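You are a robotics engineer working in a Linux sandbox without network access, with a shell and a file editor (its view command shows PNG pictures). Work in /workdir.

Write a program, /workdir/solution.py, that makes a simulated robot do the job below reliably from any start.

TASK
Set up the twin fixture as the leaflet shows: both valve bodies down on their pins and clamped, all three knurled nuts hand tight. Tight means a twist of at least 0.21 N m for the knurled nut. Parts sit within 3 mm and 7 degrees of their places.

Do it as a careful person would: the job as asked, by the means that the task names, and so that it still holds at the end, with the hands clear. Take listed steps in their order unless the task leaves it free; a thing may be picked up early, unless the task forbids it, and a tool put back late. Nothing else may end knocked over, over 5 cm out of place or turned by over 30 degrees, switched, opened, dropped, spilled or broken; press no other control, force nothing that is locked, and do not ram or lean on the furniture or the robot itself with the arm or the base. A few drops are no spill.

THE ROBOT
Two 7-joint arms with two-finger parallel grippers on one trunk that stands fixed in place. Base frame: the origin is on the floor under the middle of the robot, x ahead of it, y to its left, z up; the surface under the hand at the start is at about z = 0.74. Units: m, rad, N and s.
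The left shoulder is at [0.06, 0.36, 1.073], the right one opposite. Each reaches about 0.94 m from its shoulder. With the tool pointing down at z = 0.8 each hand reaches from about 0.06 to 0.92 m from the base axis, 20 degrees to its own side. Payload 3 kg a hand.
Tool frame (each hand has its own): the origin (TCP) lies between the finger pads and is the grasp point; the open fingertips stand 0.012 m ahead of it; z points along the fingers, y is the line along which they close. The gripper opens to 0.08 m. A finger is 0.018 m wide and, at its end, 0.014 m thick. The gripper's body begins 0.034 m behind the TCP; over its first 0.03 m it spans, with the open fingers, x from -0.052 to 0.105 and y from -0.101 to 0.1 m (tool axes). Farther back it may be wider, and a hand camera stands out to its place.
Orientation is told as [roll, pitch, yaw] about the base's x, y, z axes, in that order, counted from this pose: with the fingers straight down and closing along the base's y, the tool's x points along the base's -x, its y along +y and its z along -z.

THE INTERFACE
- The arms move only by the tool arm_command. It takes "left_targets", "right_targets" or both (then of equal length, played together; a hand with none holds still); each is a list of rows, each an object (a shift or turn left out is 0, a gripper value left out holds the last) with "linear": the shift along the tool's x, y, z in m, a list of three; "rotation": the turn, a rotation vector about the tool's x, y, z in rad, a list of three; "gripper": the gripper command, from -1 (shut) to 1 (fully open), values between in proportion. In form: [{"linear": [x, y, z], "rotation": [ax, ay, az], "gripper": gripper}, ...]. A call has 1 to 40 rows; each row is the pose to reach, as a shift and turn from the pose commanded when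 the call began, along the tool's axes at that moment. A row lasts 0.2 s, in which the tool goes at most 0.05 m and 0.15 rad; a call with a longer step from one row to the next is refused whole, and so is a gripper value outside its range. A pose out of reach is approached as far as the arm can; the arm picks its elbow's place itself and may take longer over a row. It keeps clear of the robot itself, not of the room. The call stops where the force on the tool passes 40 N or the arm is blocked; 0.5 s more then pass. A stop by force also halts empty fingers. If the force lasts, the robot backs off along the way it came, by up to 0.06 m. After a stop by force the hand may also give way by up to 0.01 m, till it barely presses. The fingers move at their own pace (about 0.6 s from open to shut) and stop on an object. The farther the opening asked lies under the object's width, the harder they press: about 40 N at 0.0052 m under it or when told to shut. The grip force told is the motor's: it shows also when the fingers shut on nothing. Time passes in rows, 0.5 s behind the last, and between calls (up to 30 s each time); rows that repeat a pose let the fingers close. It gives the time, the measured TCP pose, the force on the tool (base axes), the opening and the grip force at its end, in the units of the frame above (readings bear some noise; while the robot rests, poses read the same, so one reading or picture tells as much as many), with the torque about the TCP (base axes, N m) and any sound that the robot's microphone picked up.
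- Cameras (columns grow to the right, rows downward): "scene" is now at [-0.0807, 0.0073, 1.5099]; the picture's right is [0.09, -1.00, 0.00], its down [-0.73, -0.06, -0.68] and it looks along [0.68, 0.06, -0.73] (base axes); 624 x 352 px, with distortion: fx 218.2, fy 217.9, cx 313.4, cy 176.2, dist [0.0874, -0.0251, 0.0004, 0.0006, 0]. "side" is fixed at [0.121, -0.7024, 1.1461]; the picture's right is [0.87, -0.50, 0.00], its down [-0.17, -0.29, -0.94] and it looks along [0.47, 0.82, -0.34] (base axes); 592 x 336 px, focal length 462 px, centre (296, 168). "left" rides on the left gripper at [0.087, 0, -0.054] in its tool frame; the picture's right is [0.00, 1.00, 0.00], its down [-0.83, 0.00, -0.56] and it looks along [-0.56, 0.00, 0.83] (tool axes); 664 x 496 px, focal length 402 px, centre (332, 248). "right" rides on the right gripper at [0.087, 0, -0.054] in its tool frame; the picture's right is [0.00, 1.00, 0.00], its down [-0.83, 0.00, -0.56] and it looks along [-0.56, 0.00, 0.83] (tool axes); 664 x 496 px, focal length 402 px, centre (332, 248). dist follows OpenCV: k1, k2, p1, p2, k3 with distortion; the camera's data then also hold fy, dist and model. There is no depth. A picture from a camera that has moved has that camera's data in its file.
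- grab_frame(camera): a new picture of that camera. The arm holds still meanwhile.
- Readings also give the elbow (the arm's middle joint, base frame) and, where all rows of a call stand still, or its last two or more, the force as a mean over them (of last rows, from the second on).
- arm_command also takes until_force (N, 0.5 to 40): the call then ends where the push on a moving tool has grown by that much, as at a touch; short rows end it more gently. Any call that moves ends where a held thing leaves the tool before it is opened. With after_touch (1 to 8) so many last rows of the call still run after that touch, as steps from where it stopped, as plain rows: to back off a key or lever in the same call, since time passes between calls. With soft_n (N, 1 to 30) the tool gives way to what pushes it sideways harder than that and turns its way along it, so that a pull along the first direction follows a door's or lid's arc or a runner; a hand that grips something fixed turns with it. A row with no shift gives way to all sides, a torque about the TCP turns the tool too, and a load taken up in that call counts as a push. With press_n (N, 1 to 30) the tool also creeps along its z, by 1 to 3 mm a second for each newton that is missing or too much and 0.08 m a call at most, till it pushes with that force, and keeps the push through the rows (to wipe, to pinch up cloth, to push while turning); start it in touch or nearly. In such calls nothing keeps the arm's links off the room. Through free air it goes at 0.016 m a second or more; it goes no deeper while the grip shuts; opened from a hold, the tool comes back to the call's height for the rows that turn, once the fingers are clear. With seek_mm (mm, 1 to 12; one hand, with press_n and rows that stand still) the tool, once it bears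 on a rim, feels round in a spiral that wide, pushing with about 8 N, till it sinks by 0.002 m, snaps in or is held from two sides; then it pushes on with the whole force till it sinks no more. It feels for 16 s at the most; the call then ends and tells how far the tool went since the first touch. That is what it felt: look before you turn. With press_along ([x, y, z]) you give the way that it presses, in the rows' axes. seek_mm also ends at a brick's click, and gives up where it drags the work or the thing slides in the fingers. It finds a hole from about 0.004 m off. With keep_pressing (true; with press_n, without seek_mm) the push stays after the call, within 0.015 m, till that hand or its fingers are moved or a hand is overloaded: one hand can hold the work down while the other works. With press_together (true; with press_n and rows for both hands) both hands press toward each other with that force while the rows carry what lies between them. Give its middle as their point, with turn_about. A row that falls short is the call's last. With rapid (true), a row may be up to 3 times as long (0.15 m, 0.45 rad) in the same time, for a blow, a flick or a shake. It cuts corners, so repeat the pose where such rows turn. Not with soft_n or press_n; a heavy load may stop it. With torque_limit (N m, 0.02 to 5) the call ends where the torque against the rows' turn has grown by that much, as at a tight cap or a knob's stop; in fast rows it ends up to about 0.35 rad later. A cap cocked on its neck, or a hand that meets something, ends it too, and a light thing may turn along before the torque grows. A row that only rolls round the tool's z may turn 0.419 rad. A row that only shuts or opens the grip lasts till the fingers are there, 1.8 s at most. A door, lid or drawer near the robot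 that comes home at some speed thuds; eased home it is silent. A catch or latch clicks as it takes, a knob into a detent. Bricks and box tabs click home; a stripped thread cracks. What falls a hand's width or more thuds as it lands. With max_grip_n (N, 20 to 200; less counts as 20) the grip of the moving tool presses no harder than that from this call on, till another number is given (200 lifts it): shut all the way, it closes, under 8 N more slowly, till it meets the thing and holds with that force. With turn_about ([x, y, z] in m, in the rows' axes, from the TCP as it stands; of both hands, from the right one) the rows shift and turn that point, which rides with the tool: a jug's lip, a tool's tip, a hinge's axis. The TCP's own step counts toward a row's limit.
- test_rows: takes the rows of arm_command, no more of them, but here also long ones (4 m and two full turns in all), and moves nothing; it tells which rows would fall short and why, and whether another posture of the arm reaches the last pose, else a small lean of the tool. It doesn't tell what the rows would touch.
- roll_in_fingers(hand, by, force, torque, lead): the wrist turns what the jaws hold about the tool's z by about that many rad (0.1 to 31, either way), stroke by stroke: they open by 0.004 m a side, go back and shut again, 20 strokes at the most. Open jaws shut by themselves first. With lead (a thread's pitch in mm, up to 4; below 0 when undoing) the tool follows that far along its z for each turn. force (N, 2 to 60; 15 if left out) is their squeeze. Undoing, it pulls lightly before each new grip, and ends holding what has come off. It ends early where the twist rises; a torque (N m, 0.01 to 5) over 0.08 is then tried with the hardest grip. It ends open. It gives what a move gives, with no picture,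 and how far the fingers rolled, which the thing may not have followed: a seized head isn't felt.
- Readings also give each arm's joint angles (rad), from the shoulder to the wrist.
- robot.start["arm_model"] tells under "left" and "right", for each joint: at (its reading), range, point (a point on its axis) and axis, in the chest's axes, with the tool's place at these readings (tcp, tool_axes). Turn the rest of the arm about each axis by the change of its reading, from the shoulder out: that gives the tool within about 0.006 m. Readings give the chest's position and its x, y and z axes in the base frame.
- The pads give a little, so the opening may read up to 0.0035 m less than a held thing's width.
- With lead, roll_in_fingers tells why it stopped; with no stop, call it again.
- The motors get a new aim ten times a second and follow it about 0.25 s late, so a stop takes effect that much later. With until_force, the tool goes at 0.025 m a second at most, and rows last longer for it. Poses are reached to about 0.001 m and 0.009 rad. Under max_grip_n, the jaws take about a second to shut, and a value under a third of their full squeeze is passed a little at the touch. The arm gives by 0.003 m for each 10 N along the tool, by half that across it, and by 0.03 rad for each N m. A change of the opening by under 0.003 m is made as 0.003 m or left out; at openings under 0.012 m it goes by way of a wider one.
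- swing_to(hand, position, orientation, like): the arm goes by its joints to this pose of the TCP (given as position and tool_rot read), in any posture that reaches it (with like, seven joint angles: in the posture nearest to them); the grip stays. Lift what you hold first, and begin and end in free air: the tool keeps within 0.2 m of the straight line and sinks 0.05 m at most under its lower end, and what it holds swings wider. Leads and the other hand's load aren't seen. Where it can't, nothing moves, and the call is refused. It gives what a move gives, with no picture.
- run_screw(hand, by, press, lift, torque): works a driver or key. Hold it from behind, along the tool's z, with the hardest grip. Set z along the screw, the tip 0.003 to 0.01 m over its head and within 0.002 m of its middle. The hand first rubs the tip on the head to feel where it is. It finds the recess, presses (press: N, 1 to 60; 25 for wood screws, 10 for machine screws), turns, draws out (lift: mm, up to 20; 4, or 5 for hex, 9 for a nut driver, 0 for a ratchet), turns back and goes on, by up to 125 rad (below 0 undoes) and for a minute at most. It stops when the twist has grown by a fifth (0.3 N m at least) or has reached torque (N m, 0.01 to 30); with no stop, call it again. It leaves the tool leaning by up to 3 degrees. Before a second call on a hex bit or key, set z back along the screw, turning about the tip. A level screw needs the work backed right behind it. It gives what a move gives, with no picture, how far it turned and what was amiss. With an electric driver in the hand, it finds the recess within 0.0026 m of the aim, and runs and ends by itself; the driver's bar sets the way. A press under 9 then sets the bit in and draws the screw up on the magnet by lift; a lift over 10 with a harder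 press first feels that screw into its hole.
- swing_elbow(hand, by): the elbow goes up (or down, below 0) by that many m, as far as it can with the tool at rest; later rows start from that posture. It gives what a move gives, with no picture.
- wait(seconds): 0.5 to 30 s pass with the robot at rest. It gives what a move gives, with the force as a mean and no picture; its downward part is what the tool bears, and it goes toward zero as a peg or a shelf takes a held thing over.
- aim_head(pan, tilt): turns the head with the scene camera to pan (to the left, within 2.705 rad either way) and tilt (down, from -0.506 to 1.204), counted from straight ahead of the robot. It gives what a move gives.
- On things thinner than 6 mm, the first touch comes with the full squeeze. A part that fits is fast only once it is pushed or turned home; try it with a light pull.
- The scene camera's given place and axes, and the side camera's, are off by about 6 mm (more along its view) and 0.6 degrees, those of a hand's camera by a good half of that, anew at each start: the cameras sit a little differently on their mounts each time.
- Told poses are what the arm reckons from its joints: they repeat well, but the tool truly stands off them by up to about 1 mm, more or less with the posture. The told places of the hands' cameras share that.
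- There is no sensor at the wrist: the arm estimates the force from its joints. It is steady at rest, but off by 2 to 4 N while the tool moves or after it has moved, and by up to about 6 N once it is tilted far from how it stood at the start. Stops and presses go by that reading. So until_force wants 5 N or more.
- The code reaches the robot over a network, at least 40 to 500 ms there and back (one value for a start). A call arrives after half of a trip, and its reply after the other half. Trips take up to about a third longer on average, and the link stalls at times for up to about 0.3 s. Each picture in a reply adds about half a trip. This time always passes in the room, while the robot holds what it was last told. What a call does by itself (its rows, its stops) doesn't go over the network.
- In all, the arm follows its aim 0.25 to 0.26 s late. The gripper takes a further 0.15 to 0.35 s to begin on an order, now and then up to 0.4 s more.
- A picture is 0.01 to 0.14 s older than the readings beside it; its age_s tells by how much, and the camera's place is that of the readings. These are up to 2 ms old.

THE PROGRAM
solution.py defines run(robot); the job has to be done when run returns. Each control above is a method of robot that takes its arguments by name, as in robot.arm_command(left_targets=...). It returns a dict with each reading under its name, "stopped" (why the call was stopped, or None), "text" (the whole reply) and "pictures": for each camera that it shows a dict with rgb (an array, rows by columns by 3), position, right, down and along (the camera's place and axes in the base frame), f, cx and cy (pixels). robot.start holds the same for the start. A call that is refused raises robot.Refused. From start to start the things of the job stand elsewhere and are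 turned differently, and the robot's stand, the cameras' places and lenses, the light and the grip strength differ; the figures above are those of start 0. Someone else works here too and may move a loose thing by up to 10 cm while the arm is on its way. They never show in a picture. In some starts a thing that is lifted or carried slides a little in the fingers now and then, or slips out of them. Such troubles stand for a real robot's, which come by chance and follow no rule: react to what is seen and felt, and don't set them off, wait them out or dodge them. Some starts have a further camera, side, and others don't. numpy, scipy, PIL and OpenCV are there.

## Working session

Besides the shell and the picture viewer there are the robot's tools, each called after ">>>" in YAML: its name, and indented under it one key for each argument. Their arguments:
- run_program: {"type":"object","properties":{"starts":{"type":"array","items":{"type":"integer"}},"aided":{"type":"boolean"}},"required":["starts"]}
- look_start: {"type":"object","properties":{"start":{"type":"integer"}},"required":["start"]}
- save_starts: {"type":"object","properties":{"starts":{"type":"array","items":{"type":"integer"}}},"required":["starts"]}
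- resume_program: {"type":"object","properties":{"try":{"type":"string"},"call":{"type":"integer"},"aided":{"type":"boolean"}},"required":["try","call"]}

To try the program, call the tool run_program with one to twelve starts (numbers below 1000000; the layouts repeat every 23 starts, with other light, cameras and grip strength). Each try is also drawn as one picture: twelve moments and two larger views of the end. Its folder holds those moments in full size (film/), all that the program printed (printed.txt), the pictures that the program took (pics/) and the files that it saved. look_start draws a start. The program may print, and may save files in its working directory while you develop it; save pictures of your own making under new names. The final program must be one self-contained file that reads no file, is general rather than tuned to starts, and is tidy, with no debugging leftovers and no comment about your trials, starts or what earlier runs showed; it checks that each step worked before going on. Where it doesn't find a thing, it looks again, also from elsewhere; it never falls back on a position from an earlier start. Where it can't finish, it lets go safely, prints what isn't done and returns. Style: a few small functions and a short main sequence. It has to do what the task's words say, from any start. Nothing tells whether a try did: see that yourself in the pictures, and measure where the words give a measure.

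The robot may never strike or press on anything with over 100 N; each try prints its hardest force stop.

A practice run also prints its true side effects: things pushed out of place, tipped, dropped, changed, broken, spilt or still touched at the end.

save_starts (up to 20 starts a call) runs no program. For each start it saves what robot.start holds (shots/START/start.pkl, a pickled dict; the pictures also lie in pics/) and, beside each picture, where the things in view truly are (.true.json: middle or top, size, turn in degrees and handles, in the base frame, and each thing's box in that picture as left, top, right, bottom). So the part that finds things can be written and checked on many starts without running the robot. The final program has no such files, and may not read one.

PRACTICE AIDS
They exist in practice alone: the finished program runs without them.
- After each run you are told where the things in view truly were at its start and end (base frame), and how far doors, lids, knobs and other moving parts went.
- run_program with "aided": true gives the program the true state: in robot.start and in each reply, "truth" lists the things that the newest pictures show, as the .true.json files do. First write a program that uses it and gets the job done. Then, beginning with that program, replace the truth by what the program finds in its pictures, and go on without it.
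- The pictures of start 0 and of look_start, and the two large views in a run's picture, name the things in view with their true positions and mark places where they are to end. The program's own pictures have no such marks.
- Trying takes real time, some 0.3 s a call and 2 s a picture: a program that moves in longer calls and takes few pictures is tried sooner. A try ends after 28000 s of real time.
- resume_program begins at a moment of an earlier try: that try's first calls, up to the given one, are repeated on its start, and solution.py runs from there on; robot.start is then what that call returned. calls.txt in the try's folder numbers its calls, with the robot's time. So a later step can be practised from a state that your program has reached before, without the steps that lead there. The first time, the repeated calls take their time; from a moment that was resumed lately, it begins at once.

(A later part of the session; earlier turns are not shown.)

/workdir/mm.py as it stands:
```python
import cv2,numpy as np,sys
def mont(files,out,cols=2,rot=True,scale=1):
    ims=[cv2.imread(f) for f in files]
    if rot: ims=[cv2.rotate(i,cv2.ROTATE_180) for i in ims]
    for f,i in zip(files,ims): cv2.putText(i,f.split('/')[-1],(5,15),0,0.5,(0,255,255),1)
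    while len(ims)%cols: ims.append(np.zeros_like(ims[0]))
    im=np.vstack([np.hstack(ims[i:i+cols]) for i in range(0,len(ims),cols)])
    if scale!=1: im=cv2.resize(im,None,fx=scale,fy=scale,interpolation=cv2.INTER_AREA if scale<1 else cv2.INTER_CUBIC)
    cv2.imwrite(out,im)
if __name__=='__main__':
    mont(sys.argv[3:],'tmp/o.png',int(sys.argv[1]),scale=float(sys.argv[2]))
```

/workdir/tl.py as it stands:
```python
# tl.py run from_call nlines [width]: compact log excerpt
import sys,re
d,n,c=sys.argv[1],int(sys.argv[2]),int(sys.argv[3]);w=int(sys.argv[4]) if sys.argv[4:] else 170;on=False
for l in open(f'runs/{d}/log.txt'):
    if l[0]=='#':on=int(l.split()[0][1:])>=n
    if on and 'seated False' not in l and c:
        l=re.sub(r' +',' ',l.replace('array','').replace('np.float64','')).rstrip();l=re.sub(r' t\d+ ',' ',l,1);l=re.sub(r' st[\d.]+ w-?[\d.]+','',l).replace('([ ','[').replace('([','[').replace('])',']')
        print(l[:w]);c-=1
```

```bash
cd /workdir && cat src/c_bench.py; cat dev/spy.py; cat dev/full.py; cat build.sh
```

```text
# ---------------------------------------------------------------- the bench

CELL, CORNER, CELLS = 2 * MM, np.array([0.1, -0.9]), (540, 940)
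PEG, STEM = 20.5 * MM, 12 * MM                      # the heights of the washers' pegs and of a pin's foot
LEVELS = np.array([0, 12 * MM, RACK.height, PEG])   # of the tops that a part can lie on, above the bench
TILTS = [SAME] + [spin @ turn(x=lean) @ spin.T for lean in (0.25, 0.5, 1.0) for spin in spins(8)]
WORK_AREA = apply(shift(x=0.055), block(600, 1320, -20, -20))
LEAFLET_PATCH = lattice((0, 36), (-212, 212), [0]), lattice((-12, 36), (-232, 232), [0]), range(-30, 31)
BOARD_PATCH = block(50, 184, 0, 0), block(74, 208, 0, 0), range(-90, 90, 2)
RACK_PATCH = block(100, 180, 0, 0), block(124, 204, 0, 0), range(-90, 90, 2)
Maps = namedtuple('Maps', 'tight roomy wide brink')     # things' heights with three margins; the bench's edge zone


def cells(points):
    index = np.clip(np.round((points[..., :2] - CORNER) / CELL).astype(int), 0, np.array(CELLS) - 1)
    return index[..., 0], index[..., 1]


def relief(solids):
    """A map of the solids' heights."""
    heights = np.zeros(CELLS, np.float32)
    for solid in sorted(solids, key=lambda solid: solid[:, 2].max()):
        paint(heights, ((solid[:, :2] - CORNER) / CELL)[:, ::-1], solid[:, 2].max())
    return heights


def chart(views, z):
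    """A map of where something else than the bare bench shows, from 0 to 1."""
    grid = np.c_[CORNER + CELL * np.indices(CELLS).reshape(2, -1).T, np.full(np.prod(CELLS), z)]
    seen, bare = np.zeros((2, *CELLS), np.float32)
    for view in views:
        pixels = view.project(grid).astype(np.float32).reshape(*CELLS, 2)
        seen += cv2.remap(view.free, pixels, None, cv2.INTER_NEAREST)
        bare += cv2.remap(view.masks['bench'], pixels, None, cv2.INTER_NEAREST)
    return np.clip(1.5 - 3 * bare / np.maximum(seen, 1), 0, 1)


class Bench:
    """What stands where: the fixture, the leaflet, the parts, and the heights of all else."""

    def __init__(self, fixture, views, placed):
        self.fixture, self.z = fixture, fixture[2, 3] - 20 * MM
        self.area = relief([apply(fixture, WORK_AREA)]) > 0
        self.loose, self.placed = [], placed
        plate = relief(Part(PLATE, fixture).solids[:1])
        covered, covered_higher = (chart(views, self.z + up * MM) * (plate == 0) for up in (0, 9))
        leaflets = self.find_shape(covered, *LEAFLET_PATCH)
        if not leaflets:
            raise Failed('the leaflet is not in sight')
        boards = self.find_shape(covered_higher, *BOARD_PATCH)
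        self.leaflet = [apply(pose, solid) for pose in leaflets for solid in LEAFLET]
        known = np.maximum(plate, relief(self.leaflet + [apply(pose, solid) for pose in boards for solid in BOARD]))
        for pose in self.find_shape(covered_higher * (known == 0), *RACK_PATCH):
            known = np.maximum(known, relief(Part(RACK, *fit(views, RACK, pose, reaches=(8, 4, 2))).solids))
        self.ground = known.clip(self.z)
        explained = cv2.dilate(np.maximum(known, relief(self.solids())), disc(9)) > 0
        self.unexplained = np.uint8((covered > 0.5) & ~explained)
        self.notice(views)
        pegs = [Part(WASHER, pose @ shift(0, y * MM, PEG), 0.3) for pose in boards for y in PEGS]
        if self.lacks(WASHER) or not placed:
            self.loose += [peg for peg in pegs if not any(peg.matches(part, 15 * MM) for part in self.loose)]

    def find_shape(self, covered, shape, surround, yaws):
        """The pose of the patch that is most like a shape with bare bench round it, if there is one."""
        reach = int(norm(surround, axis=1).max() / CELL) + 1
        best = (0.0, None)
        for yaw in np.radians(yaws):
            inner, outer = np.zeros((2, 2 * reach + 1, 2 * reach + 1), np.float32)
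            for mask, corners in ((inner, shape), (outer, surround)):
                paint(mask, apply(turn(z=yaw), corners)[:, 1::-1] / CELL + reach)
            rim = outer * (1 - inner)
            likeness = cv2.filter2D(covered, -1, inner / inner.sum() - rim / rim.sum()) * self.area
            point = CORNER + CELL * np.array(np.unravel_index(likeness.argmax(), CELLS))
            best = max(best, (likeness.max(), shift(*point, self.z) @ turn(z=yaw)), key=lambda entry: entry[0])
        return [best[1]] if best[0] > 0.45 else []

    def solids(self, without=None):
        return solids_of(part for part in [Part(PLATE, self.fixture)] + self.loose + self.placed if part is not without)

    def heights(self, without=None):
        clutter = cv2.dilate(cv2.morphologyEx(self.unexplained, cv2.MORPH_OPEN, disc(11)), disc(3))
        clutter = clutter * np.float32(self.z + RACK.height)
        heights = np.maximum.reduce([self.ground, clutter, relief(self.solids(without))])
        brink = cv2.dilate(np.uint8(~self.area), np.ones((71, 71)))
        return Maps(*(cv2.dilate(heights, margin) for margin in (disc(3), disc(7), np.ones((41, 41)))), brink)

    def bears(self, points):
        """Whether a part can lie at these points."""
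        return self.area[cells(points)] & (abs(self.ground[cells(points)] - points[..., 2]) < 1.5 * MM)

    def takes_stem(self, points):
        """Whether a pin or post that stands in a hole can have its foot at these points."""
        return self.bears(points + [0, 0, STEM])

    def lacks(self, kind):
        return sum(part.kind is kind for part in self.loose + self.placed) < sum(step[0] is kind for step in STEPS)

    def of(self, kind):
        return [part for part in self.loose if part.kind is kind]

    def on_fixture(self, part):
        return (abs(apply(inv(self.fixture), part.middle)) < PLATE.points.max(0) + 25 * MM).all()

    def add(self, part):
        self.loose.append(part)
        self.unexplained &= cv2.dilate(relief(part.solids), disc(9)) == 0

    def forget(self, *parts):
        self.loose = [part for part in self.loose if not any(part.matches(other, 15 * MM, QUARTER) for other in parts)]

    def sightings(self, view, expected=()):
        """The loose parts that one picture may show."""
        ground = view.free & (1 - view.cover(self.leaflet + solids_of(self.placed)))
        marks = spots(view, (0.5, 0.65, 0.8))
        marks = marks[map_coordinates(ground, marks.T[::-1], order=0) > 0]
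        tried = [sighting(view, kind, pose) for kind, z in product(KINDS, self.z + LEVELS)
                 for pose in guesses(view, kind, marks, ground, z, self.bears)]
        for kind in (PIN, POST):
            sunk = guesses(view, kind, marks, ground, self.z + RACK.height - STEM, self.takes_stem)
            tried += [sighting(view, kind, pose) for pose in sunk if pose[2, 2] > 0.9]
        tried += [sighting(view, part.kind, part.pose) for part in expected]
        return [part for part in tried if part.score > 0.45]

    def notice(self, views):
        """Adds the loose parts in these pictures that aren't known yet."""
        for part in vote(views, [self.sightings(view) for view in views]):
            new = all(other.distance(part) > 15 * MM for other in self.of(part.kind))
            if new and (part.score > 0.65 or self.lacks(part.kind)):
                self.add(part)

    def notice_stray(self, views, kind):
        """Adds a lost part that these pictures show in any attitude; it may lean on something or lie on other parts."""
        known, tops = self.loose + self.placed, np.maximum(self.ground, relief(self.solids()))
        stands = np.uint8(self.ground > np.maximum(relief(Part(PLATE, self.fixture).solids), self.z + MM))
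        ceiling = np.where(self.area & (cv2.dilate(stands, disc(11)) == 0), cv2.dilate(tops, disc(31)) + 8 * MM, 0)

        def fitted(pose, slack):
            part = Part(kind, *fit(views, kind, pose, slack, reaches=(7, 4, 2)))
            sunk = part.middle[2] - self.ground[cells(part.middle)] < np.ptp(kind.points, axis=0).min() / 2 - 3 * MM
            clashes = any(part.distance(other) <= 12 * MM or other.encloses(part.middle) for other in known)
            shown = min(0.8 * sum(part.in_sight(view) for view in views), 1)
            coloured = np.mean([colour_match(view, part) for view in views])
            return Part(kind, part.pose, 0.0 if sunk or clashes else shown * part.score * coloured)

        def can_lie(foot):
            return foot[..., 2] < ceiling[cells(foot)]

        def best(parts, count):
            return sorted(parts, key=lambda part: -part.score)[:count]

        rough = []
        for view in views:
            ground = view.free & (1 - view.cover(solids_of(part for part in known if part.kind.colour == kind.colour)))
            marks = rings(view) if kind is WASHER else spots(view, (0.5, 0.65, 0.8))
            rough += [Part(kind, pose) for z in self.z + MM * np.arange(0, 70, 5)
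                      for pose in guesses(view, kind, marks, ground, z, can_lie)]
        drops = [tops[cells(part.foot)] - part.foot[2] for part in rough]
        level = [fitted(raised(part.pose, drop), ON_BENCH) for part, drop in zip(rough, drops) if abs(drop) < 3 * MM]
        level = [fitted(part.pose @ way, ON_BENCH) for part, way in product(best(level, 3), kind.ways_up)]
        leaning = [fitted(part.pose, ANYHOW) for part in rough]
        for count, ways in ((6, [SAME]), (2, kind.ways_up)):
            leaning = [fitted(about(part.middle, tilt) @ part.pose @ way, ANYHOW)
                       for part, tilt, way in product(best(leaning, count), TILTS, ways)]
        for part in best(level + [Part(kind, part.pose, 0.8 * part.score) for part in leaning], 1):
            if part.score > 0.43:
                self.add(part)


# ---- DEV ONLY
import pickle, time, traceback, zlib, base64
np.set_printoptions(suppress=True, linewidth=200, precision=1)
class Spy:
    def __init__(s, robot):
        s.r = robot; s.start = robot.start; s.Refused = robot.Refused; s.n = 0; s.clock = 0; s.f = open('texts.txt', 'w'); s.truth = []; s.pics = 0; s.tw = []
    def __getattr__(s, name):
        def f(**kw):
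            s.n += 1
            o = getattr(s.r, name)(**kw)
            s.last = o; s.clock = o.get('clock', s.clock); s.truth = o.get('truth', s.truth)
            opts = {k: (len(v) if k.endswith('targets') else v) for k, v in kw.items()}
            s.f.write(f'#{s.n} {name} {opts}\n{o["text"]}\n'); s.f.flush()
            h = 'left' if 'left_targets' in kw or kw.get('hand') == 'left' else 'right'
            if name == 'arm_command': s.tw.append('|%.0f|' % o[h + '_finger_force'] if 'max_grip_n' in kw else '%.0f' % (100 * o[h + '_wrist_torque'][2]))
            if name == 'roll_in_fingers': say('   roll', np.array(o[h + '_position']) * 1e3, o.get('fingers rolled'), o.get('strokes'), o['stopped'])
            elif name == 'test_rows' and 'fall short' in o['text']: say('   test:', o['text'][:200])
            elif o['stopped'] and 'as was asked' not in o['stopped']: say('   STOP', np.array(o[h + '_position']) * 1e3, o[h + '_width'], o['stopped'])
            for k in o:
                if 'sound' in k or 'heard' in k: say('   SOUND', k, o[k])
            return o
        return f
def six(p): return np.r_[p[:3, 3] * 1000, np.degrees(rotvec(p))]
LOG = open('log.txt', 'w'); real_print = print
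def print(*a):
    real_print(*a, file=LOG, flush=True)
    if str(a[0]).startswith(('Done', 'Not done')): real_print(*a)
def say(*a): print(f'#{SPY.n} t{SPY.clock:.0f}', *a)
def desc(h, p): return f'({p[0,3]:.3f},{p[1,3]:.3f},{p[2,3]-.74:.3f}) y{np.degrees(wrap(yaw_of(p))):.0f} p{np.degrees(np.arctan2(p[2,0],-p[2,2])):.0f} st{h.stretch(p):.3f} w{wrap(yaw_of(p)-h.bearing(p)):.1f}'
def true_near(part):
    T = [t for t in SPY.truth if part.kind.name.split()[-1] in t['name'] and part.kind.name.split()[0] in t['name'] and norm(np.array(t['centre']) - part.middle) < 0.03]
    return ' true ' + str([((np.array(t['centre']) - part.middle) * 1e3, t.get('yaw'), t.get('tilt')) for t in T]) if T else ''
def hook(name, after=None, before=None, owner=None):
    old = getattr(owner, name) if owner else globals()[name]
    def new(*a, **k):
        if before: before(*a, **k)
        r = old(*a, **k)
        if after: after(r, *a, **k)
        return r
    new.__name__ = name
    setattr(owner, name, new) if owner else globals().__setitem__(name, new)
def dump_state(job):
    B = job.bench; pk = lambda L: [(KINDS.index(p.kind), p.pose, p.score) for p in L]
    d = dict(B.__dict__, dbg=None, loose=pk(B.loose), placed=pk(B.placed), cal=[(h.calibration.mount, h.calibration.base, h.calibration.bench_colour) for h in job.hands])
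    open(f'state_{SPY.n:04d}.b64', 'wb').write(base64.b64encode(zlib.compress(pickle.dumps(d))))
hook('carry', before=lambda b, m, final: say(f'{m.part.kind.name} {"" if final else "ROUGH STOPOVER " if m.rough else "STOPOVER "}{m.hand.name} c{m.cost:.1f} w{m.width*1e3:.0f}', desc(m.hand, m.take), '->', desc(m.hand, m.give)))
hook('locate', lambda r, b, h, p, hh: say('   located' if r is not p else '   UNSEEN', (r.middle - p.middle) * 1e3, f'{np.degrees(r.lean(p)):.1f}deg sc {r.score:.2f}', 'loose', len(b.loose), true_near(r)))
hook('in_hand', lambda R, v, k, held: (r := R[0]) is None or say('   in hand', (Part(k, v.tool @ r).middle - Part(k, v.tool @ held).middle) * 1e3, np.degrees(rotvec(r @ inv(held))), f'sc {fit([v], k, v.tool @ r, (0,) * 6, reaches=(2,))[1]:.2f} w {v.width*1e3:.1f}', true_near(Part(k, v.tool @ r))))
hook('seated', lambda r, v, s: say('   seated', r, *(lambda p, sc: ((p[:3, 3] - s.pose[:3, 3]) * 1e3, round(sc, 2)))(*fit([v], s.kind, s.pose, (2 * MM, 2 * MM, 0.4 * MM, 0.01, 0.01, 0.03), reaches=(6, 3, 2))), true_near(s)))
hook('feel', lambda r, h, *c, **k: (len(c) > 1 or r) and say('   feel', r, (h.reading[:3, 3] - c[-1][:3, 3]) * 1e3 - [0, 0, 3 * (len(c) > 1)], 'F', SPY.last[h.name + '_force']), owner=Hand)
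hook('choose', before=lambda j, g: dump_state(j), owner=Job)
hook('search', lambda r, j, s, k, p: say('   search ->', r, [(p.middle * 1e3, round(float(p.score), 2), round(p.pose[2, 2])) for p in j.bench.of(k)], 'TRUE', [(t['centre'], t.get('tilt')) for t in SPY.truth if k.name in t['name']]), owner=Job)
hook('survey', lambda r, j, *a: say('survey', six(j.bench.fixture), [six(h.calibration.mount) for h in j.hands], six(j.hands[1].calibration.base), 'leaflet', len(j.bench.leaflet), [(k.name[:4], len(j.bench.of(k))) for k in KINDS]), owner=Job)
hook('notice_stray', lambda r, b, v, k: say('   stray', [(apply(inv(b.fixture), P[0].middle) * 1e3, round(float(P[0].score), 2), round(np.degrees(np.arccos(np.clip(P[0].pose[2, 2], -1, 1))))) for P in [[p] for p in b.of(k)] if P]), owner=Bench)
hook('nip_up', lambda r, h, w: say(f'   twist {r:.2f}', ' '.join(SPY.tw)), before=lambda h, w: setattr(SPY, 'tw', []))
real_run = run
def run(robot):
    global SPY
    SPY = Spy(robot)
    try: real_run(SPY)
    finally: say('end')

#!/bin/bash
# usage: build.sh dev/x.py  (dev build) | build.sh (final)
cd /workdir
if [ -z "$1" ]; then cat src/[a-f]_*.py > solution.py; else cat src/[a-f]_*.py dev/spy.py "$@" > solution.py; fi
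python3 -m py_compile solution.py && wc -l solution.py
```

```bash
cd /workdir && grep -n -A12 -E '^#(371|372|373|374|375) ' runs/027_start143/texts.txt | cut -c1-420 | grep -v -E "left_|chest|head pan|elbow|joint" ; echo; echo ==========; grep -n -A12 -E '^#(597|598|599|600) ' runs/027_start150/texts.txt | cut -c1-420| grep -v -E "left_|chest|head pan|elbow|joint"
```

```text
6575:#371 arm_command {'right_targets': 1, 'max_grip_n': 40}
6576-clock: 1193.9
6586-right_position: [0.6392, -0.0537, 0.8251]
6587-right_tool_rot: [-0.002, -0.002, 0.908]
--
6599:#372 arm_command {'right_targets': 10}
6600-clock: 1196.6
6609-right_position: [0.6391, -0.0539, 0.8256]
6610-right_tool_rot: [0.0, 0.0, 2.114]
6611-right_force: [0.1, 0.1, -0.3]
--
6621:#373 arm_command {'right_targets': 1, 'max_grip_n': 40}
6622-clock: 1198.5
6632-right_position: [0.6393, -0.0528, 0.8254]
6633-right_tool_rot: [0.0, 0.0, 2.11]
--
6645:#374 arm_command {'right_targets': 3}
6646-clock: 1200.0
6655-right_position: [0.6403, -0.0532, 0.8252]
6656-right_tool_rot: [-0.004, -0.003, 1.117]
6657-right_force: [-1.2, 0.5, 1.0]
--
6669:#375 arm_command {'right_targets': 1, 'max_grip_n': 40}
6670-clock: 1201.5
6680-right_position: [0.6403, -0.0532, 0.8252]
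6681-right_tool_rot: [-0.003, -0.004, 1.108]

==========
11626:#597 arm_command {'right_targets': 10}
11627-clock: 1368.3
11636-right_position: [0.5416, 0.1533, 0.8259]
11637-right_tool_rot: [-0.005, 0.005, 2.368]
11638-right_force: [-2.4, -0.7, 0.8]
--
11648:#598 arm_command {'right_targets': 1, 'max_grip_n': 40}
11649-clock: 1370.0
11659-right_position: [0.5412, 0.1526, 0.8261]
11660-right_tool_rot: [0.0, 0.005, 2.37]
--
11672:#599 arm_command {'right_targets': 3}
11673-clock: 1371.2
11682-right_position: [0.5405, 0.1513, 0.8259]
11683-right_tool_rot: [0.002, 0.0, 1.843]
11684-right_force: [-0.5, 0.1, 2.3]
--
11696:#600 arm_command {'right_targets': 1, 'max_grip_n': 40}
11697-clock: 1372.4
11707-right_position: [0.5404, 0.1513, 0.8258]
11708-right_tool_rot: [0.002, 0.0, 1.833]
```

```bash
cd /workdir && sed -n 6575,6695p runs/027_start143/texts.txt | grep -v -E "^left_|chest|head pan|elbow|joint" | cut -c1-300; echo; sed -n 11626,11720p runs/027_start150/texts.txt | grep -v -E "^left_|chest|head pan|elbow|joint" | cut -c1-300; grep -l "force on the tool passed" runs/02[2-7]_*/log.txt; grep -h twist runs/027_*/log.txt | cut -c1-30 | awk '{print $4}' | sort | tr '\n' ' '
```

```text
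#371 arm_command {'right_targets': 1, 'max_grip_n': 40}
clock: 1193.9
right_position: [0.6392, -0.0537, 0.8251]
right_tool_rot: [-0.002, -0.002, 0.908]
right_force: [-0.8, 0.0, 0.5]
right_mean force: [1.28, 0.28, -0.6]
right_wrist_torque: [0.04, -0.15, 0.09]
right_width: 0.0422
right_finger_force: 0.0
#372 arm_command {'right_targets': 10}
clock: 1196.6
right_position: [0.6391, -0.0539, 0.8256]
right_tool_rot: [0.0, 0.0, 2.114]
right_force: [0.1, 0.1, -0.3]
right_wrist_torque: [0.06, -0.06, 0.13]
right_width: 0.0422
right_finger_force: 0.1
#373 arm_command {'right_targets': 1, 'max_grip_n': 40}
clock: 1198.5
right_position: [0.6393, -0.0528, 0.8254]
right_tool_rot: [0.0, 0.0, 2.11]
right_force: [2.3, 1.4, -1.2]
right_mean force: [0.7, 0.81, -0.71]
right_wrist_torque: [-0.04, -0.07, 0.13]
right_width: 0.0295
right_finger_force: 37.4
#374 arm_command {'right_targets': 3}
clock: 1200.0
right_position: [0.6403, -0.0532, 0.8252]
right_tool_rot: [-0.004, -0.003, 1.117]
right_force: [-1.2, 0.5, 1.0]
right_wrist_torque: [-0.05, -0.08, 0.46]
right_width: 0.0295
right_finger_force: 36.9
stops so far: 1, the hardest at 40 N
stopped in row 3 (right hand): the force on the tool passed its limit at 40 N (the readings are from after the stop); the commanded pose is now the measured one
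#375 arm_command {'right_targets': 1, 'max_grip_n': 40}
clock: 1201.5
right_position: [0.6403, -0.0532, 0.8252]
right_tool_rot: [-0.003, -0.004, 1.108]
right_force: [0.2, 1.1, 0.7]
right_mean force: [-0.2, 1.07, 0.86]
right_wrist_torque: [-0.06, -0.08, 0.12]
right_width: 0.0415
right_finger_force: 0.1
stops so far: 1, the hardest at 40 N
#376 arm_command {'right_targets': 1, 'max_grip_n': 40}
clock: 1202.7

#597 arm_command {'right_targets': 10}
clock: 1368.3
right_position: [0.5416, 0.1533, 0.8259]
right_tool_rot: [-0.005, 0.005, 2.368]
right_force: [-2.4, -0.7, 0.8]
right_wrist_torque: [0.09, -0.18, 0.06]
right_width: 0.0418
right_finger_force: 0.0
#598 arm_command {'right_targets': 1, 'max_grip_n': 40}
clock: 1370.0
right_position: [0.5412, 0.1526, 0.8261]
right_tool_rot: [0.0, 0.005, 2.37]
right_force: [-4.5, 0.0, 0.3]
right_mean force: [-3.77, -1.17, 0.93]
right_wrist_torque: [0.15, -0.22, 0.1]
right_width: 0.0292
right_finger_force: 29.4
#599 arm_command {'right_targets': 3}
clock: 1371.2
right_position: [0.5405, 0.1513, 0.8259]
right_tool_rot: [0.002, 0.0, 1.843]
right_force: [-0.5, 0.1, 2.3]
right_wrist_torque: [-0.09, -0.02, 0.14]
right_width: 0.0292
right_finger_force: 28.7
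stops so far: 1, the hardest at 40 N
stopped in row 3 (right hand): the force on the tool passed its limit at 40 N (the readings are from after the stop); the commanded pose is now the measured one
#600 arm_command {'right_targets': 1, 'max_grip_n': 40}
clock: 1372.4
right_position: [0.5404, 0.1513, 0.8258]
right_tool_rot: [0.002, 0.0, 1.833]
right_force: [0.0, 1.1, 1.5]
right_mean force: [0.0, 0.97, 1.6]
right_wrist_torque: [-0.06, -0.03, 0.0]
right_width: 0.0414
right_finger_force: 0.1
stops so far: 1, the hardest at 40 N
runs/027_start143/log.txt
runs/027_start150/log.txt
0.25 0.30 0.31 0.34 0.35 0.35 0.38 0.40 0.40 0.41 0.41 0.42 0.42 0.42 0.42 0.44 0.45 0.46 0.46 0.46 0.47 0.47 0.47 0.47 0.47 0.48 0.49 [ [ [539.4 [539.6 [539.9 [540.3 [540.3 [590.1 [590.2 [590.3 [639.1 [639.5 [639.9 [639.9 [639.9 [640. [640.1 [640.2 [640.3 [640.4 [640.8 [689.4 [689.6 [689.7 [689.9 [690.6 [690.7 
```

```bash
cd /workdir && cat t76.py; cat t16.py | head -40; python3 tl.py 027_start136 60 40 220 2>/dev/null | head -60; ls runs/027_start136/pics | tail -30
```

```text
from t16 import *
B=state('runs/027_start136/state_0116.b64');H=[Hand(R,'left'),Hand(R,'right')];h=H[1]
part=B.of(PIN)[0];print(part.middle,part.pose[:3,2],part.foot)
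maps=B.heights(without=part);points=np.vstack(part.solids)
im=cv2.applyColorMap(np.clip(np.sqrt(np.clip(np.maximum(maps.tight,relief(part.solids))-B.z,0,1))*900,0,255).astype(np.uint8),cv2.COLORMAP_JET)
i,j=cells(part.middle);cv2.imwrite('tmp/o.png',cv2.resize(im[i-70:i+70,j-70:j+70][::-1,::-1],None,fx=5,fy=5,interpolation=0))
low = part.foot + [0, 0, max(MM, np.ptp(points[:, 2]) - 37 * MM)]
reach = max(6 * MM, 0.35 * np.ptp(part.kind.points[:, 0]))
offs, pitches = np.array(list(product(np.linspace(-reach, reach, 9), np.linspace(-0.6, 0.6, 9)))).T
tips = [shift(off - 9 * MM * np.sin(pitch), 0, 9 * MM * abs(np.sin(pitch))) @ turn(y=pitch) @ DOWN for off, pitch in zip(offs, pitches)]
takes = np.array([shift(*low) @ spin @ tip for spin, tip in product(spins(36), tips)]) @ shift(z=-12 * MM)
widths = 2 * abs((points - low) @ takes[:, :3, 1].T).max(0)
ok=np.isfinite(h.strain(takes));print('reachable',ok.sum(),len(ok))
for play in (12,8,4,0):
    F=np.min([h.room(takes,s*widths+play*MM,maps.tight,maps) for s in (0,.5,1)],0);print(play,'fingers ok',(F[0]>.4*MM).sum(),'& reach',(ok&(F[0]>.4*MM)).sum(),'hand ok',(F[1]>2*MM).sum(),'& reach',(ok&(F[1]>2*MM)).sum(),'all',(ok&(F[0]>.4*MM)&(F[1]>2*MM)).sum())
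    for k in np.nonzero(ok&(F[0]>.4*MM))[0][:60:6]:print('   ',desc(h,takes[k]),'w%.0f'%(widths[k]*1e3),F[:,k]*1e3)
from t14 import *
import zlib,base64
def state(path):
    d=pickle.loads(zlib.decompress(base64.b64decode(open(path).read())));B=Bench.__new__(Bench);B.__dict__=d;d.setdefault('unexplained',np.zeros(CELLS,np.uint8))
    B.loose=[Part(KINDS[k],p,sc) for k,p,sc in B.loose];B.placed=[Part(KINDS[k],p,sc) for k,p,sc in B.placed];return B
def draw(B,out='tmp/o.png'):
    m=B.heights().tight;im=cv2.applyColorMap(np.clip(np.sqrt(np.clip(m-B.z,0,1))*700,0,255).astype(np.uint8),cv2.COLORMAP_JET)[::-1,::-1]
    cv2.imwrite(out,im)
if __name__=='__main__':
    B=state(sys.argv[1]);draw(B)
    print([(p.kind.name[:4],(p.middle*1e3).round(),round(p.score,2)) for p in B.loose])
    kind=STEPS[len(B.placed)][0];H=[Hand(R,'left'),Hand(R,'right')]
    for p in B.of(kind):
        maps=B.heights(without=p);tools,widths,costs=holds(kind)
        for h in H:
            P=(p.pose@variants(kind)@tools[:,None]);W=np.broadcast_to(widths[:,None],P.shape[:2]).ravel();P=P.reshape(-1,4,4)
            ok=np.isfinite(h.strain(P));print(h.name,ok.sum())
            f,r=h.room(P[ok],np.minimum(W[ok]+PLAY,OPEN),maps.tight,maps)
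            o=np.argsort(-np.minimum(f,r))[:12]
            for i in o:
                Q=P[ok][i];w=np.stack(h.wrist(Q),-2)
                print(desc(h,Q),f'w{W[ok][i]*1e3:.0f} fingers {f[i]*1e3:.1f} hand {gaps(Q,HAND,maps.roomy)*1e3:.1f} wrist',(w[:,2]-WRIST_RADIUS-maps.wide[cells(w)])*1e3)
#62 seated True [ 0.3 0.3 -0.1] 0.89
#63 locating pin right c0.6 w8 (0.613,0.143,0.037) y74 p-0 -> (0.741,-0.078,0.045) y75 p-0
#65 located [-0.1 0.1 0. ] 0.0deg sc 0.95 loose 16
#70 in hand [-0.4 -0.7 -0.1] [-0.1 0.1 -0. ] sc 0.78 w 7.1
#71 feel False [ 0.4 0.9 -0.1] F [-4.3, -2.1, 4.8]
#74 seated True [ 0.1 0.5 -0.1] 0.79
#76 locating pin STOPOVER left c8.5 w8 (0.866,0.089,0.038) y-15 p-25 -> (0.579,0.152,0.038) y-60 p-25
#78 located [-0.6 0.1 0. ] 0.0deg sc 0.96 loose 15
#83 in hand [ 0.1 -0.3 1.1] [ 0. -0.3 -0. ] sc 0.73 w 6.8
#84 feel True [-1.3 -0.7 0.3] F [-0.3, 0.3, -0.2]
#88 locating pin right c1.0 w8 (0.580,0.150,0.037) y90 p5 -> (0.741,-0.021,0.045) y120 p5
#90 located [-0.6 -0.5 0. ] 0.0deg sc 0.95 loose 15
#95 in hand [ 0.2 -0.1 -0.1] [0.2 0.3 0. ] sc 0.90 w 7.1
#96 feel False [ 0.6 1. -0.2] F [-3.0, -3.2, 3.8]
#99 seated True [ 0.2 -0. -0.1] 0.9
#100 washer STOPOVER right c8.5 w23 (0.843,-0.243,0.033) y30 p-0 -> (0.622,-0.530,0.012) y30 p-0
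#102 located [-0.3 0.3 0. ] 0.0deg sc 0.85 loose 14
#107 in hand [0.7 0.5 0.2] [ 0.1 -1.2 0. ] sc 0.82 w 21.8
#108 feel False [ 0.3 0.9 -0.1] F [-3.9, -0.7, 6.0]
#116 stray [[84.1, -139. , -11.1], 0.96, 90)]
#116 search -> False [[825.4, -188.5, 748.9], 0.96, 0)] TRUE []
#122 stray [[84.1, -138.8, -11.1], 0.87, 90)]
#122 search -> False [[825.5, -188.3, 748.9], 0.87, 0)] TRUE []
#128 stray [[84.1, -138.9, -11.1], 0.92, 90)]
#128 search -> False [[825.4, -188.4, 748.9], 0.92, 0)] TRUE []
#134 stray [[84.2, -138.9, -11.1], 0.91, 90)]
#134 search -> False [[825.6, -188.3, 748.9], 0.91, 0)] TRUE []
#140 stray [[84.2, -138.9, -11.1], 0.92, 90)]
#140 search -> False [[825.5, -188.4, 748.9], 0.92, 0)] TRUE []
#146 stray [[84. , -138.9, -11.1], 0.9, 90)]
#146 search -> False [[825.4, -188.4, 748.9], 0.9, 0)] TRUE []
#152 stray [[84.1, -139. , -11.1], 0.93, 90)]
#152 search -> False [[825.5, -188.5, 748.9], 0.93, 0)] TRUE []
#158 stray [[84. , -138.9, -11.1], 0.94, 90)]
#158 search -> False [[825.4, -188.3, 748.9], 0.94, 0)] TRUE []
#164 stray [[84.2, -138.9, -11.1], 0.96, 90)]
#164 search -> False [[825.5, -188.4, 748.9], 0.96, 0)] TRUE []
#170 stray [[84. , -139. , -11.1], 0.94, 90)]
#170 search -> False [[825.4, -188.5, 748.9], 0.94, 0)] TRUE []
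#176 stray [[84. , -138.9, -11.1], 0.91, 90)]
210_right.json
210_right.png
212_right.json
212_right.png
214_right.json
214_right.png
217_right.json
217_right.png
219_right.json
219_right.png
221_right.json
221_right.png
224_right.json
224_right.png
226_right.json
226_right.png
228_right.json
228_right.png
230_right.json
230_right.png
233_right.json
233_right.png
235_right.json
235_right.png
237_right.json
237_right.png
239_right.json
239_right.png
241_right.json
241_right.png
```

```bash
cd /workdir && python3 t76.py 2>&1 | tail -30; python3 tl.py 027_start136 30 22 220 2>/dev/null | head -30; ls runs/027_start136/pics | grep png | tr '\n' ' '
```

```text
[ 0.83 -0.19  0.75] [-0.17 -0.99  0.  ] [ 0.83 -0.19  0.74]
reachable 1435 2916
12 fingers ok 0 & reach 0 hand ok 515 & reach 341 all 0
8 fingers ok 0 & reach 0 hand ok 515 & reach 341 all 0
4 fingers ok 0 & reach 0 hand ok 515 & reach 341 all 0
0 fingers ok 18 & reach 0 hand ok 515 & reach 341 all 0
#35 survey [741. -49.7 759.9 0. 0. 0.2] [[-2.6, -0.1, 2.3, -0.1, -0.1, -0.2], [-3.3, -3.5, 6.1, 0.1, -0.1, 0.2]] [ 1. -0.9 -0.4 0. 0. 0.2] leaflet 20 [('loca', 4), ('valv', 2), ('heel', 2), ('brid', 1), ('stra', 2), ('wa
#37 locating pin right c4.0 w8 (0.837,-0.105,0.037) y-180 p10 -> (0.742,-0.121,0.045) y45 p10
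#39 located [-1.7 -0.3 0. ] 0.0deg sc 0.90 loose 17
locating pin: the grip missed
#50 stray [([-127.4, 193.3, -3. ], 0.91, 0), ([128.4, 137.3, -3. ], 0.87, 0), ([-156.1, -31.7, -3. ], 0.81, 0), [84. , -139.2, -11.1], 0.89, 90)]
#50 search -> False [([613. , 143.2, 756.9], 0.91, 1), ([868.9, 87.9, 756.9], 0.87, 1), ([585. , -81.8, 756.9], 0.81, 1), [825.3, -188.7, 748.9], 0.89, 0)] TRUE []
#51 locating pin right c0.5 w8 (0.585,-0.082,0.037) y75 p-0 -> (0.741,-0.122,0.045) y60 p-0
#53 located [-0.3 0. 0. ] 0.0deg sc 0.94 loose 17
#58 in hand [ 0.2 -0.1 -0. ] [ 0.3 0.2 -0. ] sc 0.87 w 7.1
#59 feel False [ 0.3 0.9 -0.5] F [-1.7, -1.7, 2.8]
#62 seated True [ 0.3 0.3 -0.1] 0.89
#63 locating pin right c0.6 w8 (0.613,0.143,0.037) y74 p-0 -> (0.741,-0.078,0.045) y75 p-0
#65 located [-0.1 0.1 0. ] 0.0deg sc 0.95 loose 16
#70 in hand [-0.4 -0.7 -0.1] [-0.1 0.1 -0. ] sc 0.78 w 7.1
#71 feel False [ 0.4 0.9 -0.1] F [-4.3, -2.1, 4.8]
#74 seated True [ 0.1 0.5 -0.1] 0.79
#76 locating pin STOPOVER left c8.5 w8 (0.866,0.089,0.038) y-15 p-25 -> (0.579,0.152,0.038) y-60 p-25
#78 located [-0.6 0.1 0. ] 0.0deg sc 0.96 loose 15
#83 in hand [ 0.1 -0.3 1.1] [ 0. -0.3 -0. ] sc 0.73 w 6.8
#84 feel True [-1.3 -0.7 0.3] F [-0.3, 0.3, -0.2]
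#88 locating pin right c1.0 w8 (0.580,0.150,0.037) y90 p5 -> (0.741,-0.021,0.045) y120 p5
#90 located [-0.6 -0.5 0. ] 0.0deg sc 0.95 loose 15
000_left.png 000_right.png 000_scene.png 000_side.png 004_left.png 006_left.png 009_left.png 011_left.png 015_right.png 018_right.png 020_right.png 022_right.png 025_right.png 028_right.png 030_right.png 033_right.png 037_left.png 040_left.png 042_left.png 045_left.png 051_right.png 060_right.png 062_right.png 065_right.png 069_right.png 075_right.png 080_right.png 083_right.png 090_right.png 094_right.png 099_left.png 105_left.png 114_right.png 119_right.png 124_right.png 128_right.png 134_right.png 140_right.png 142_right.png 144_right.png 147_right.png 149_right.png 151_right.png 154_right.png 156_right.png 158_right.png 161_right.png 163_right.png 165_right.png 168_right.png 170_right.png 172_right.png 175_right.png 177_right.png 179_right.png 182_right.png 184_right.png 186_right.png 189_right.png 191_right.png 193_right.png 196_right.png 198_right.png 200_right.png 203_right.png 205_right.png 207_right.png 210_right.png 212_right.png 214_right.png 217_right.png 219_right.png 221_right.png 224_right.png 226_right.png 228_right.png 230_right.png 233_right.png 235_right.png 237_right.png 239_right.png 241_right.png 
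```

View /workdir/tmp/o.png

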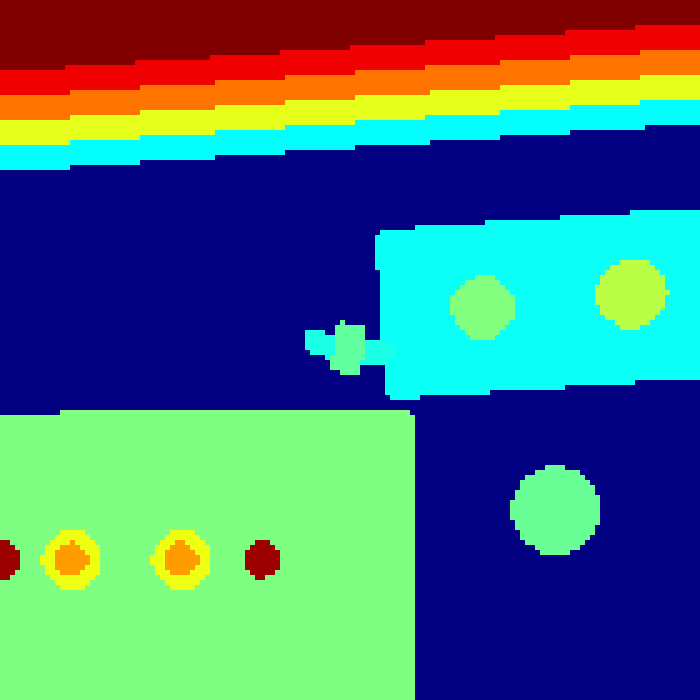

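```bash
cd /workdir && awk '/^#(38|39|40|41|42|43) /{p=1} /^#44 /{p=0} p' runs/027_start136/texts.txt | grep -v -E "^left_|chest|head pan|elbow" | cut -c1-260; sed -n 36,46p runs/027_start136/calls.txt | cut -c1-200; cat t35.py
```

```text
#38 arm_command {'right_targets': 30}
clock: 108.7
right_position: [0.836, -0.1053, 0.8373]
right_tool_rot: [0.002, 0.175, 3.14]
right_force: [0.1, -0.2, -2.9]
right_wrist_torque: [-0.08, -0.02, 0.06]
right_width: 0.0377
right_finger_force: 0.1
right_joint angles: [0.098, 1.161, 0.431, 0.944, -0.541, 0.962, -2.604]
right joints allow a turn about the tool's z of: [5.061, -1.047]
#39 grab_frame {'camera': 'right'}
taken
#40 arm_command {'right_targets': 1}
clock: 111.1
right_position: [0.8343, -0.1065, 0.8173]
right_tool_rot: [0.0, 0.176, -3.134]
right_force: [0.1, -0.7, -0.4]
right_wrist_torque: [0.05, -0.03, 0.0]
right_width: 0.0197
right_finger_force: 0.0
right_joint angles: [0.098, 1.187, 0.424, 0.949, -0.548, 0.93, -2.608]
right joints allow a turn about the tool's z of: [5.061, -1.047]
#41 arm_command {'right_targets': 9, 'until_force': 8}
clock: 113.6
right_position: [0.8339, -0.107, 0.7772]
right_tool_rot: [0.002, 0.176, -3.134]
right_force: [-0.6, -1.7, -0.9]
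right_wrist_torque: [0.15, -0.09, -0.01]
right_width: 0.0197
right_finger_force: 0.0
right_joint angles: [0.113, 1.269, 0.408, 0.897, -0.555, 0.895, -2.611]
right joints allow a turn about the tool's z of: [5.061, -1.047]
#42 arm_command {'right_targets': 1, 'max_grip_n': 40}
clock: 115.0
right_position: [0.8339, -0.1071, 0.7772]
right_tool_rot: [0.0, 0.176, -3.134]
right_force: [-0.8, -1.7, -0.9]
right_mean force: [-0.77, -1.7, -0.91]
right_wrist_torque: [0.12, -0.11, -0.03]
right_width: 0.0
right_finger_force: 21.1
right_joint angles: [0.113, 1.267, 0.408, 0.897, -0.555, 0.895, -2.611]
right joints allow a turn about the tool's z of: [5.061, -1.047]
#43 arm_command {'right_targets': 1, 'max_grip_n': 40}
clock: 116.3
right_position: [0.8339, -0.1071, 0.7772]
right_tool_rot: [0.0, 0.176, -3.134]
right_force: [-0.8, -1.7, -1.0]
right_mean force: [-0.78, -1.7, -0.91]
right_wrist_torque: [0.12, -0.11, -0.03]
right_width: 0.0119
right_finger_force: 0.1
right_joint angles: [0.113, 1.267, 0.408, 0.897, -0.555, 0.895, -2.611]
right joints allow a turn about the tool's z of: [5.061, -1.047]
36 101.2 s arm_command
37 101.5 s test_rows
38 108.7 s arm_command
39 108.9 s grab_frame
40 111.1 s arm_command
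41 113.6 s arm_command
42 115.0 s arm_command
43 116.3 s arm_command
44 117.8 s arm_command
45 127.4 s arm_command
46 127.7 s grab_frame
# t35.py cols run:call ... montage of the pictures at/after those calls
from t26 import *
fs=[]
for a in sys.argv[2:]:
    d,n=a.split(':');P=pics('runs/'+d);fs.append(P[min(k for k in P if k>=int(n))])
os.system(f'python3 mm.py {sys.argv[1]} {1 if int(sys.argv[1])<3 else 0.7} '+' '.join(fs))
```

```bash
cd /workdir && python3 t35.py 2 027_start136:39 027_start136:46 027_start136:48 027_start136:50 2>&1 | tail -2
```

```text
(no output)
```

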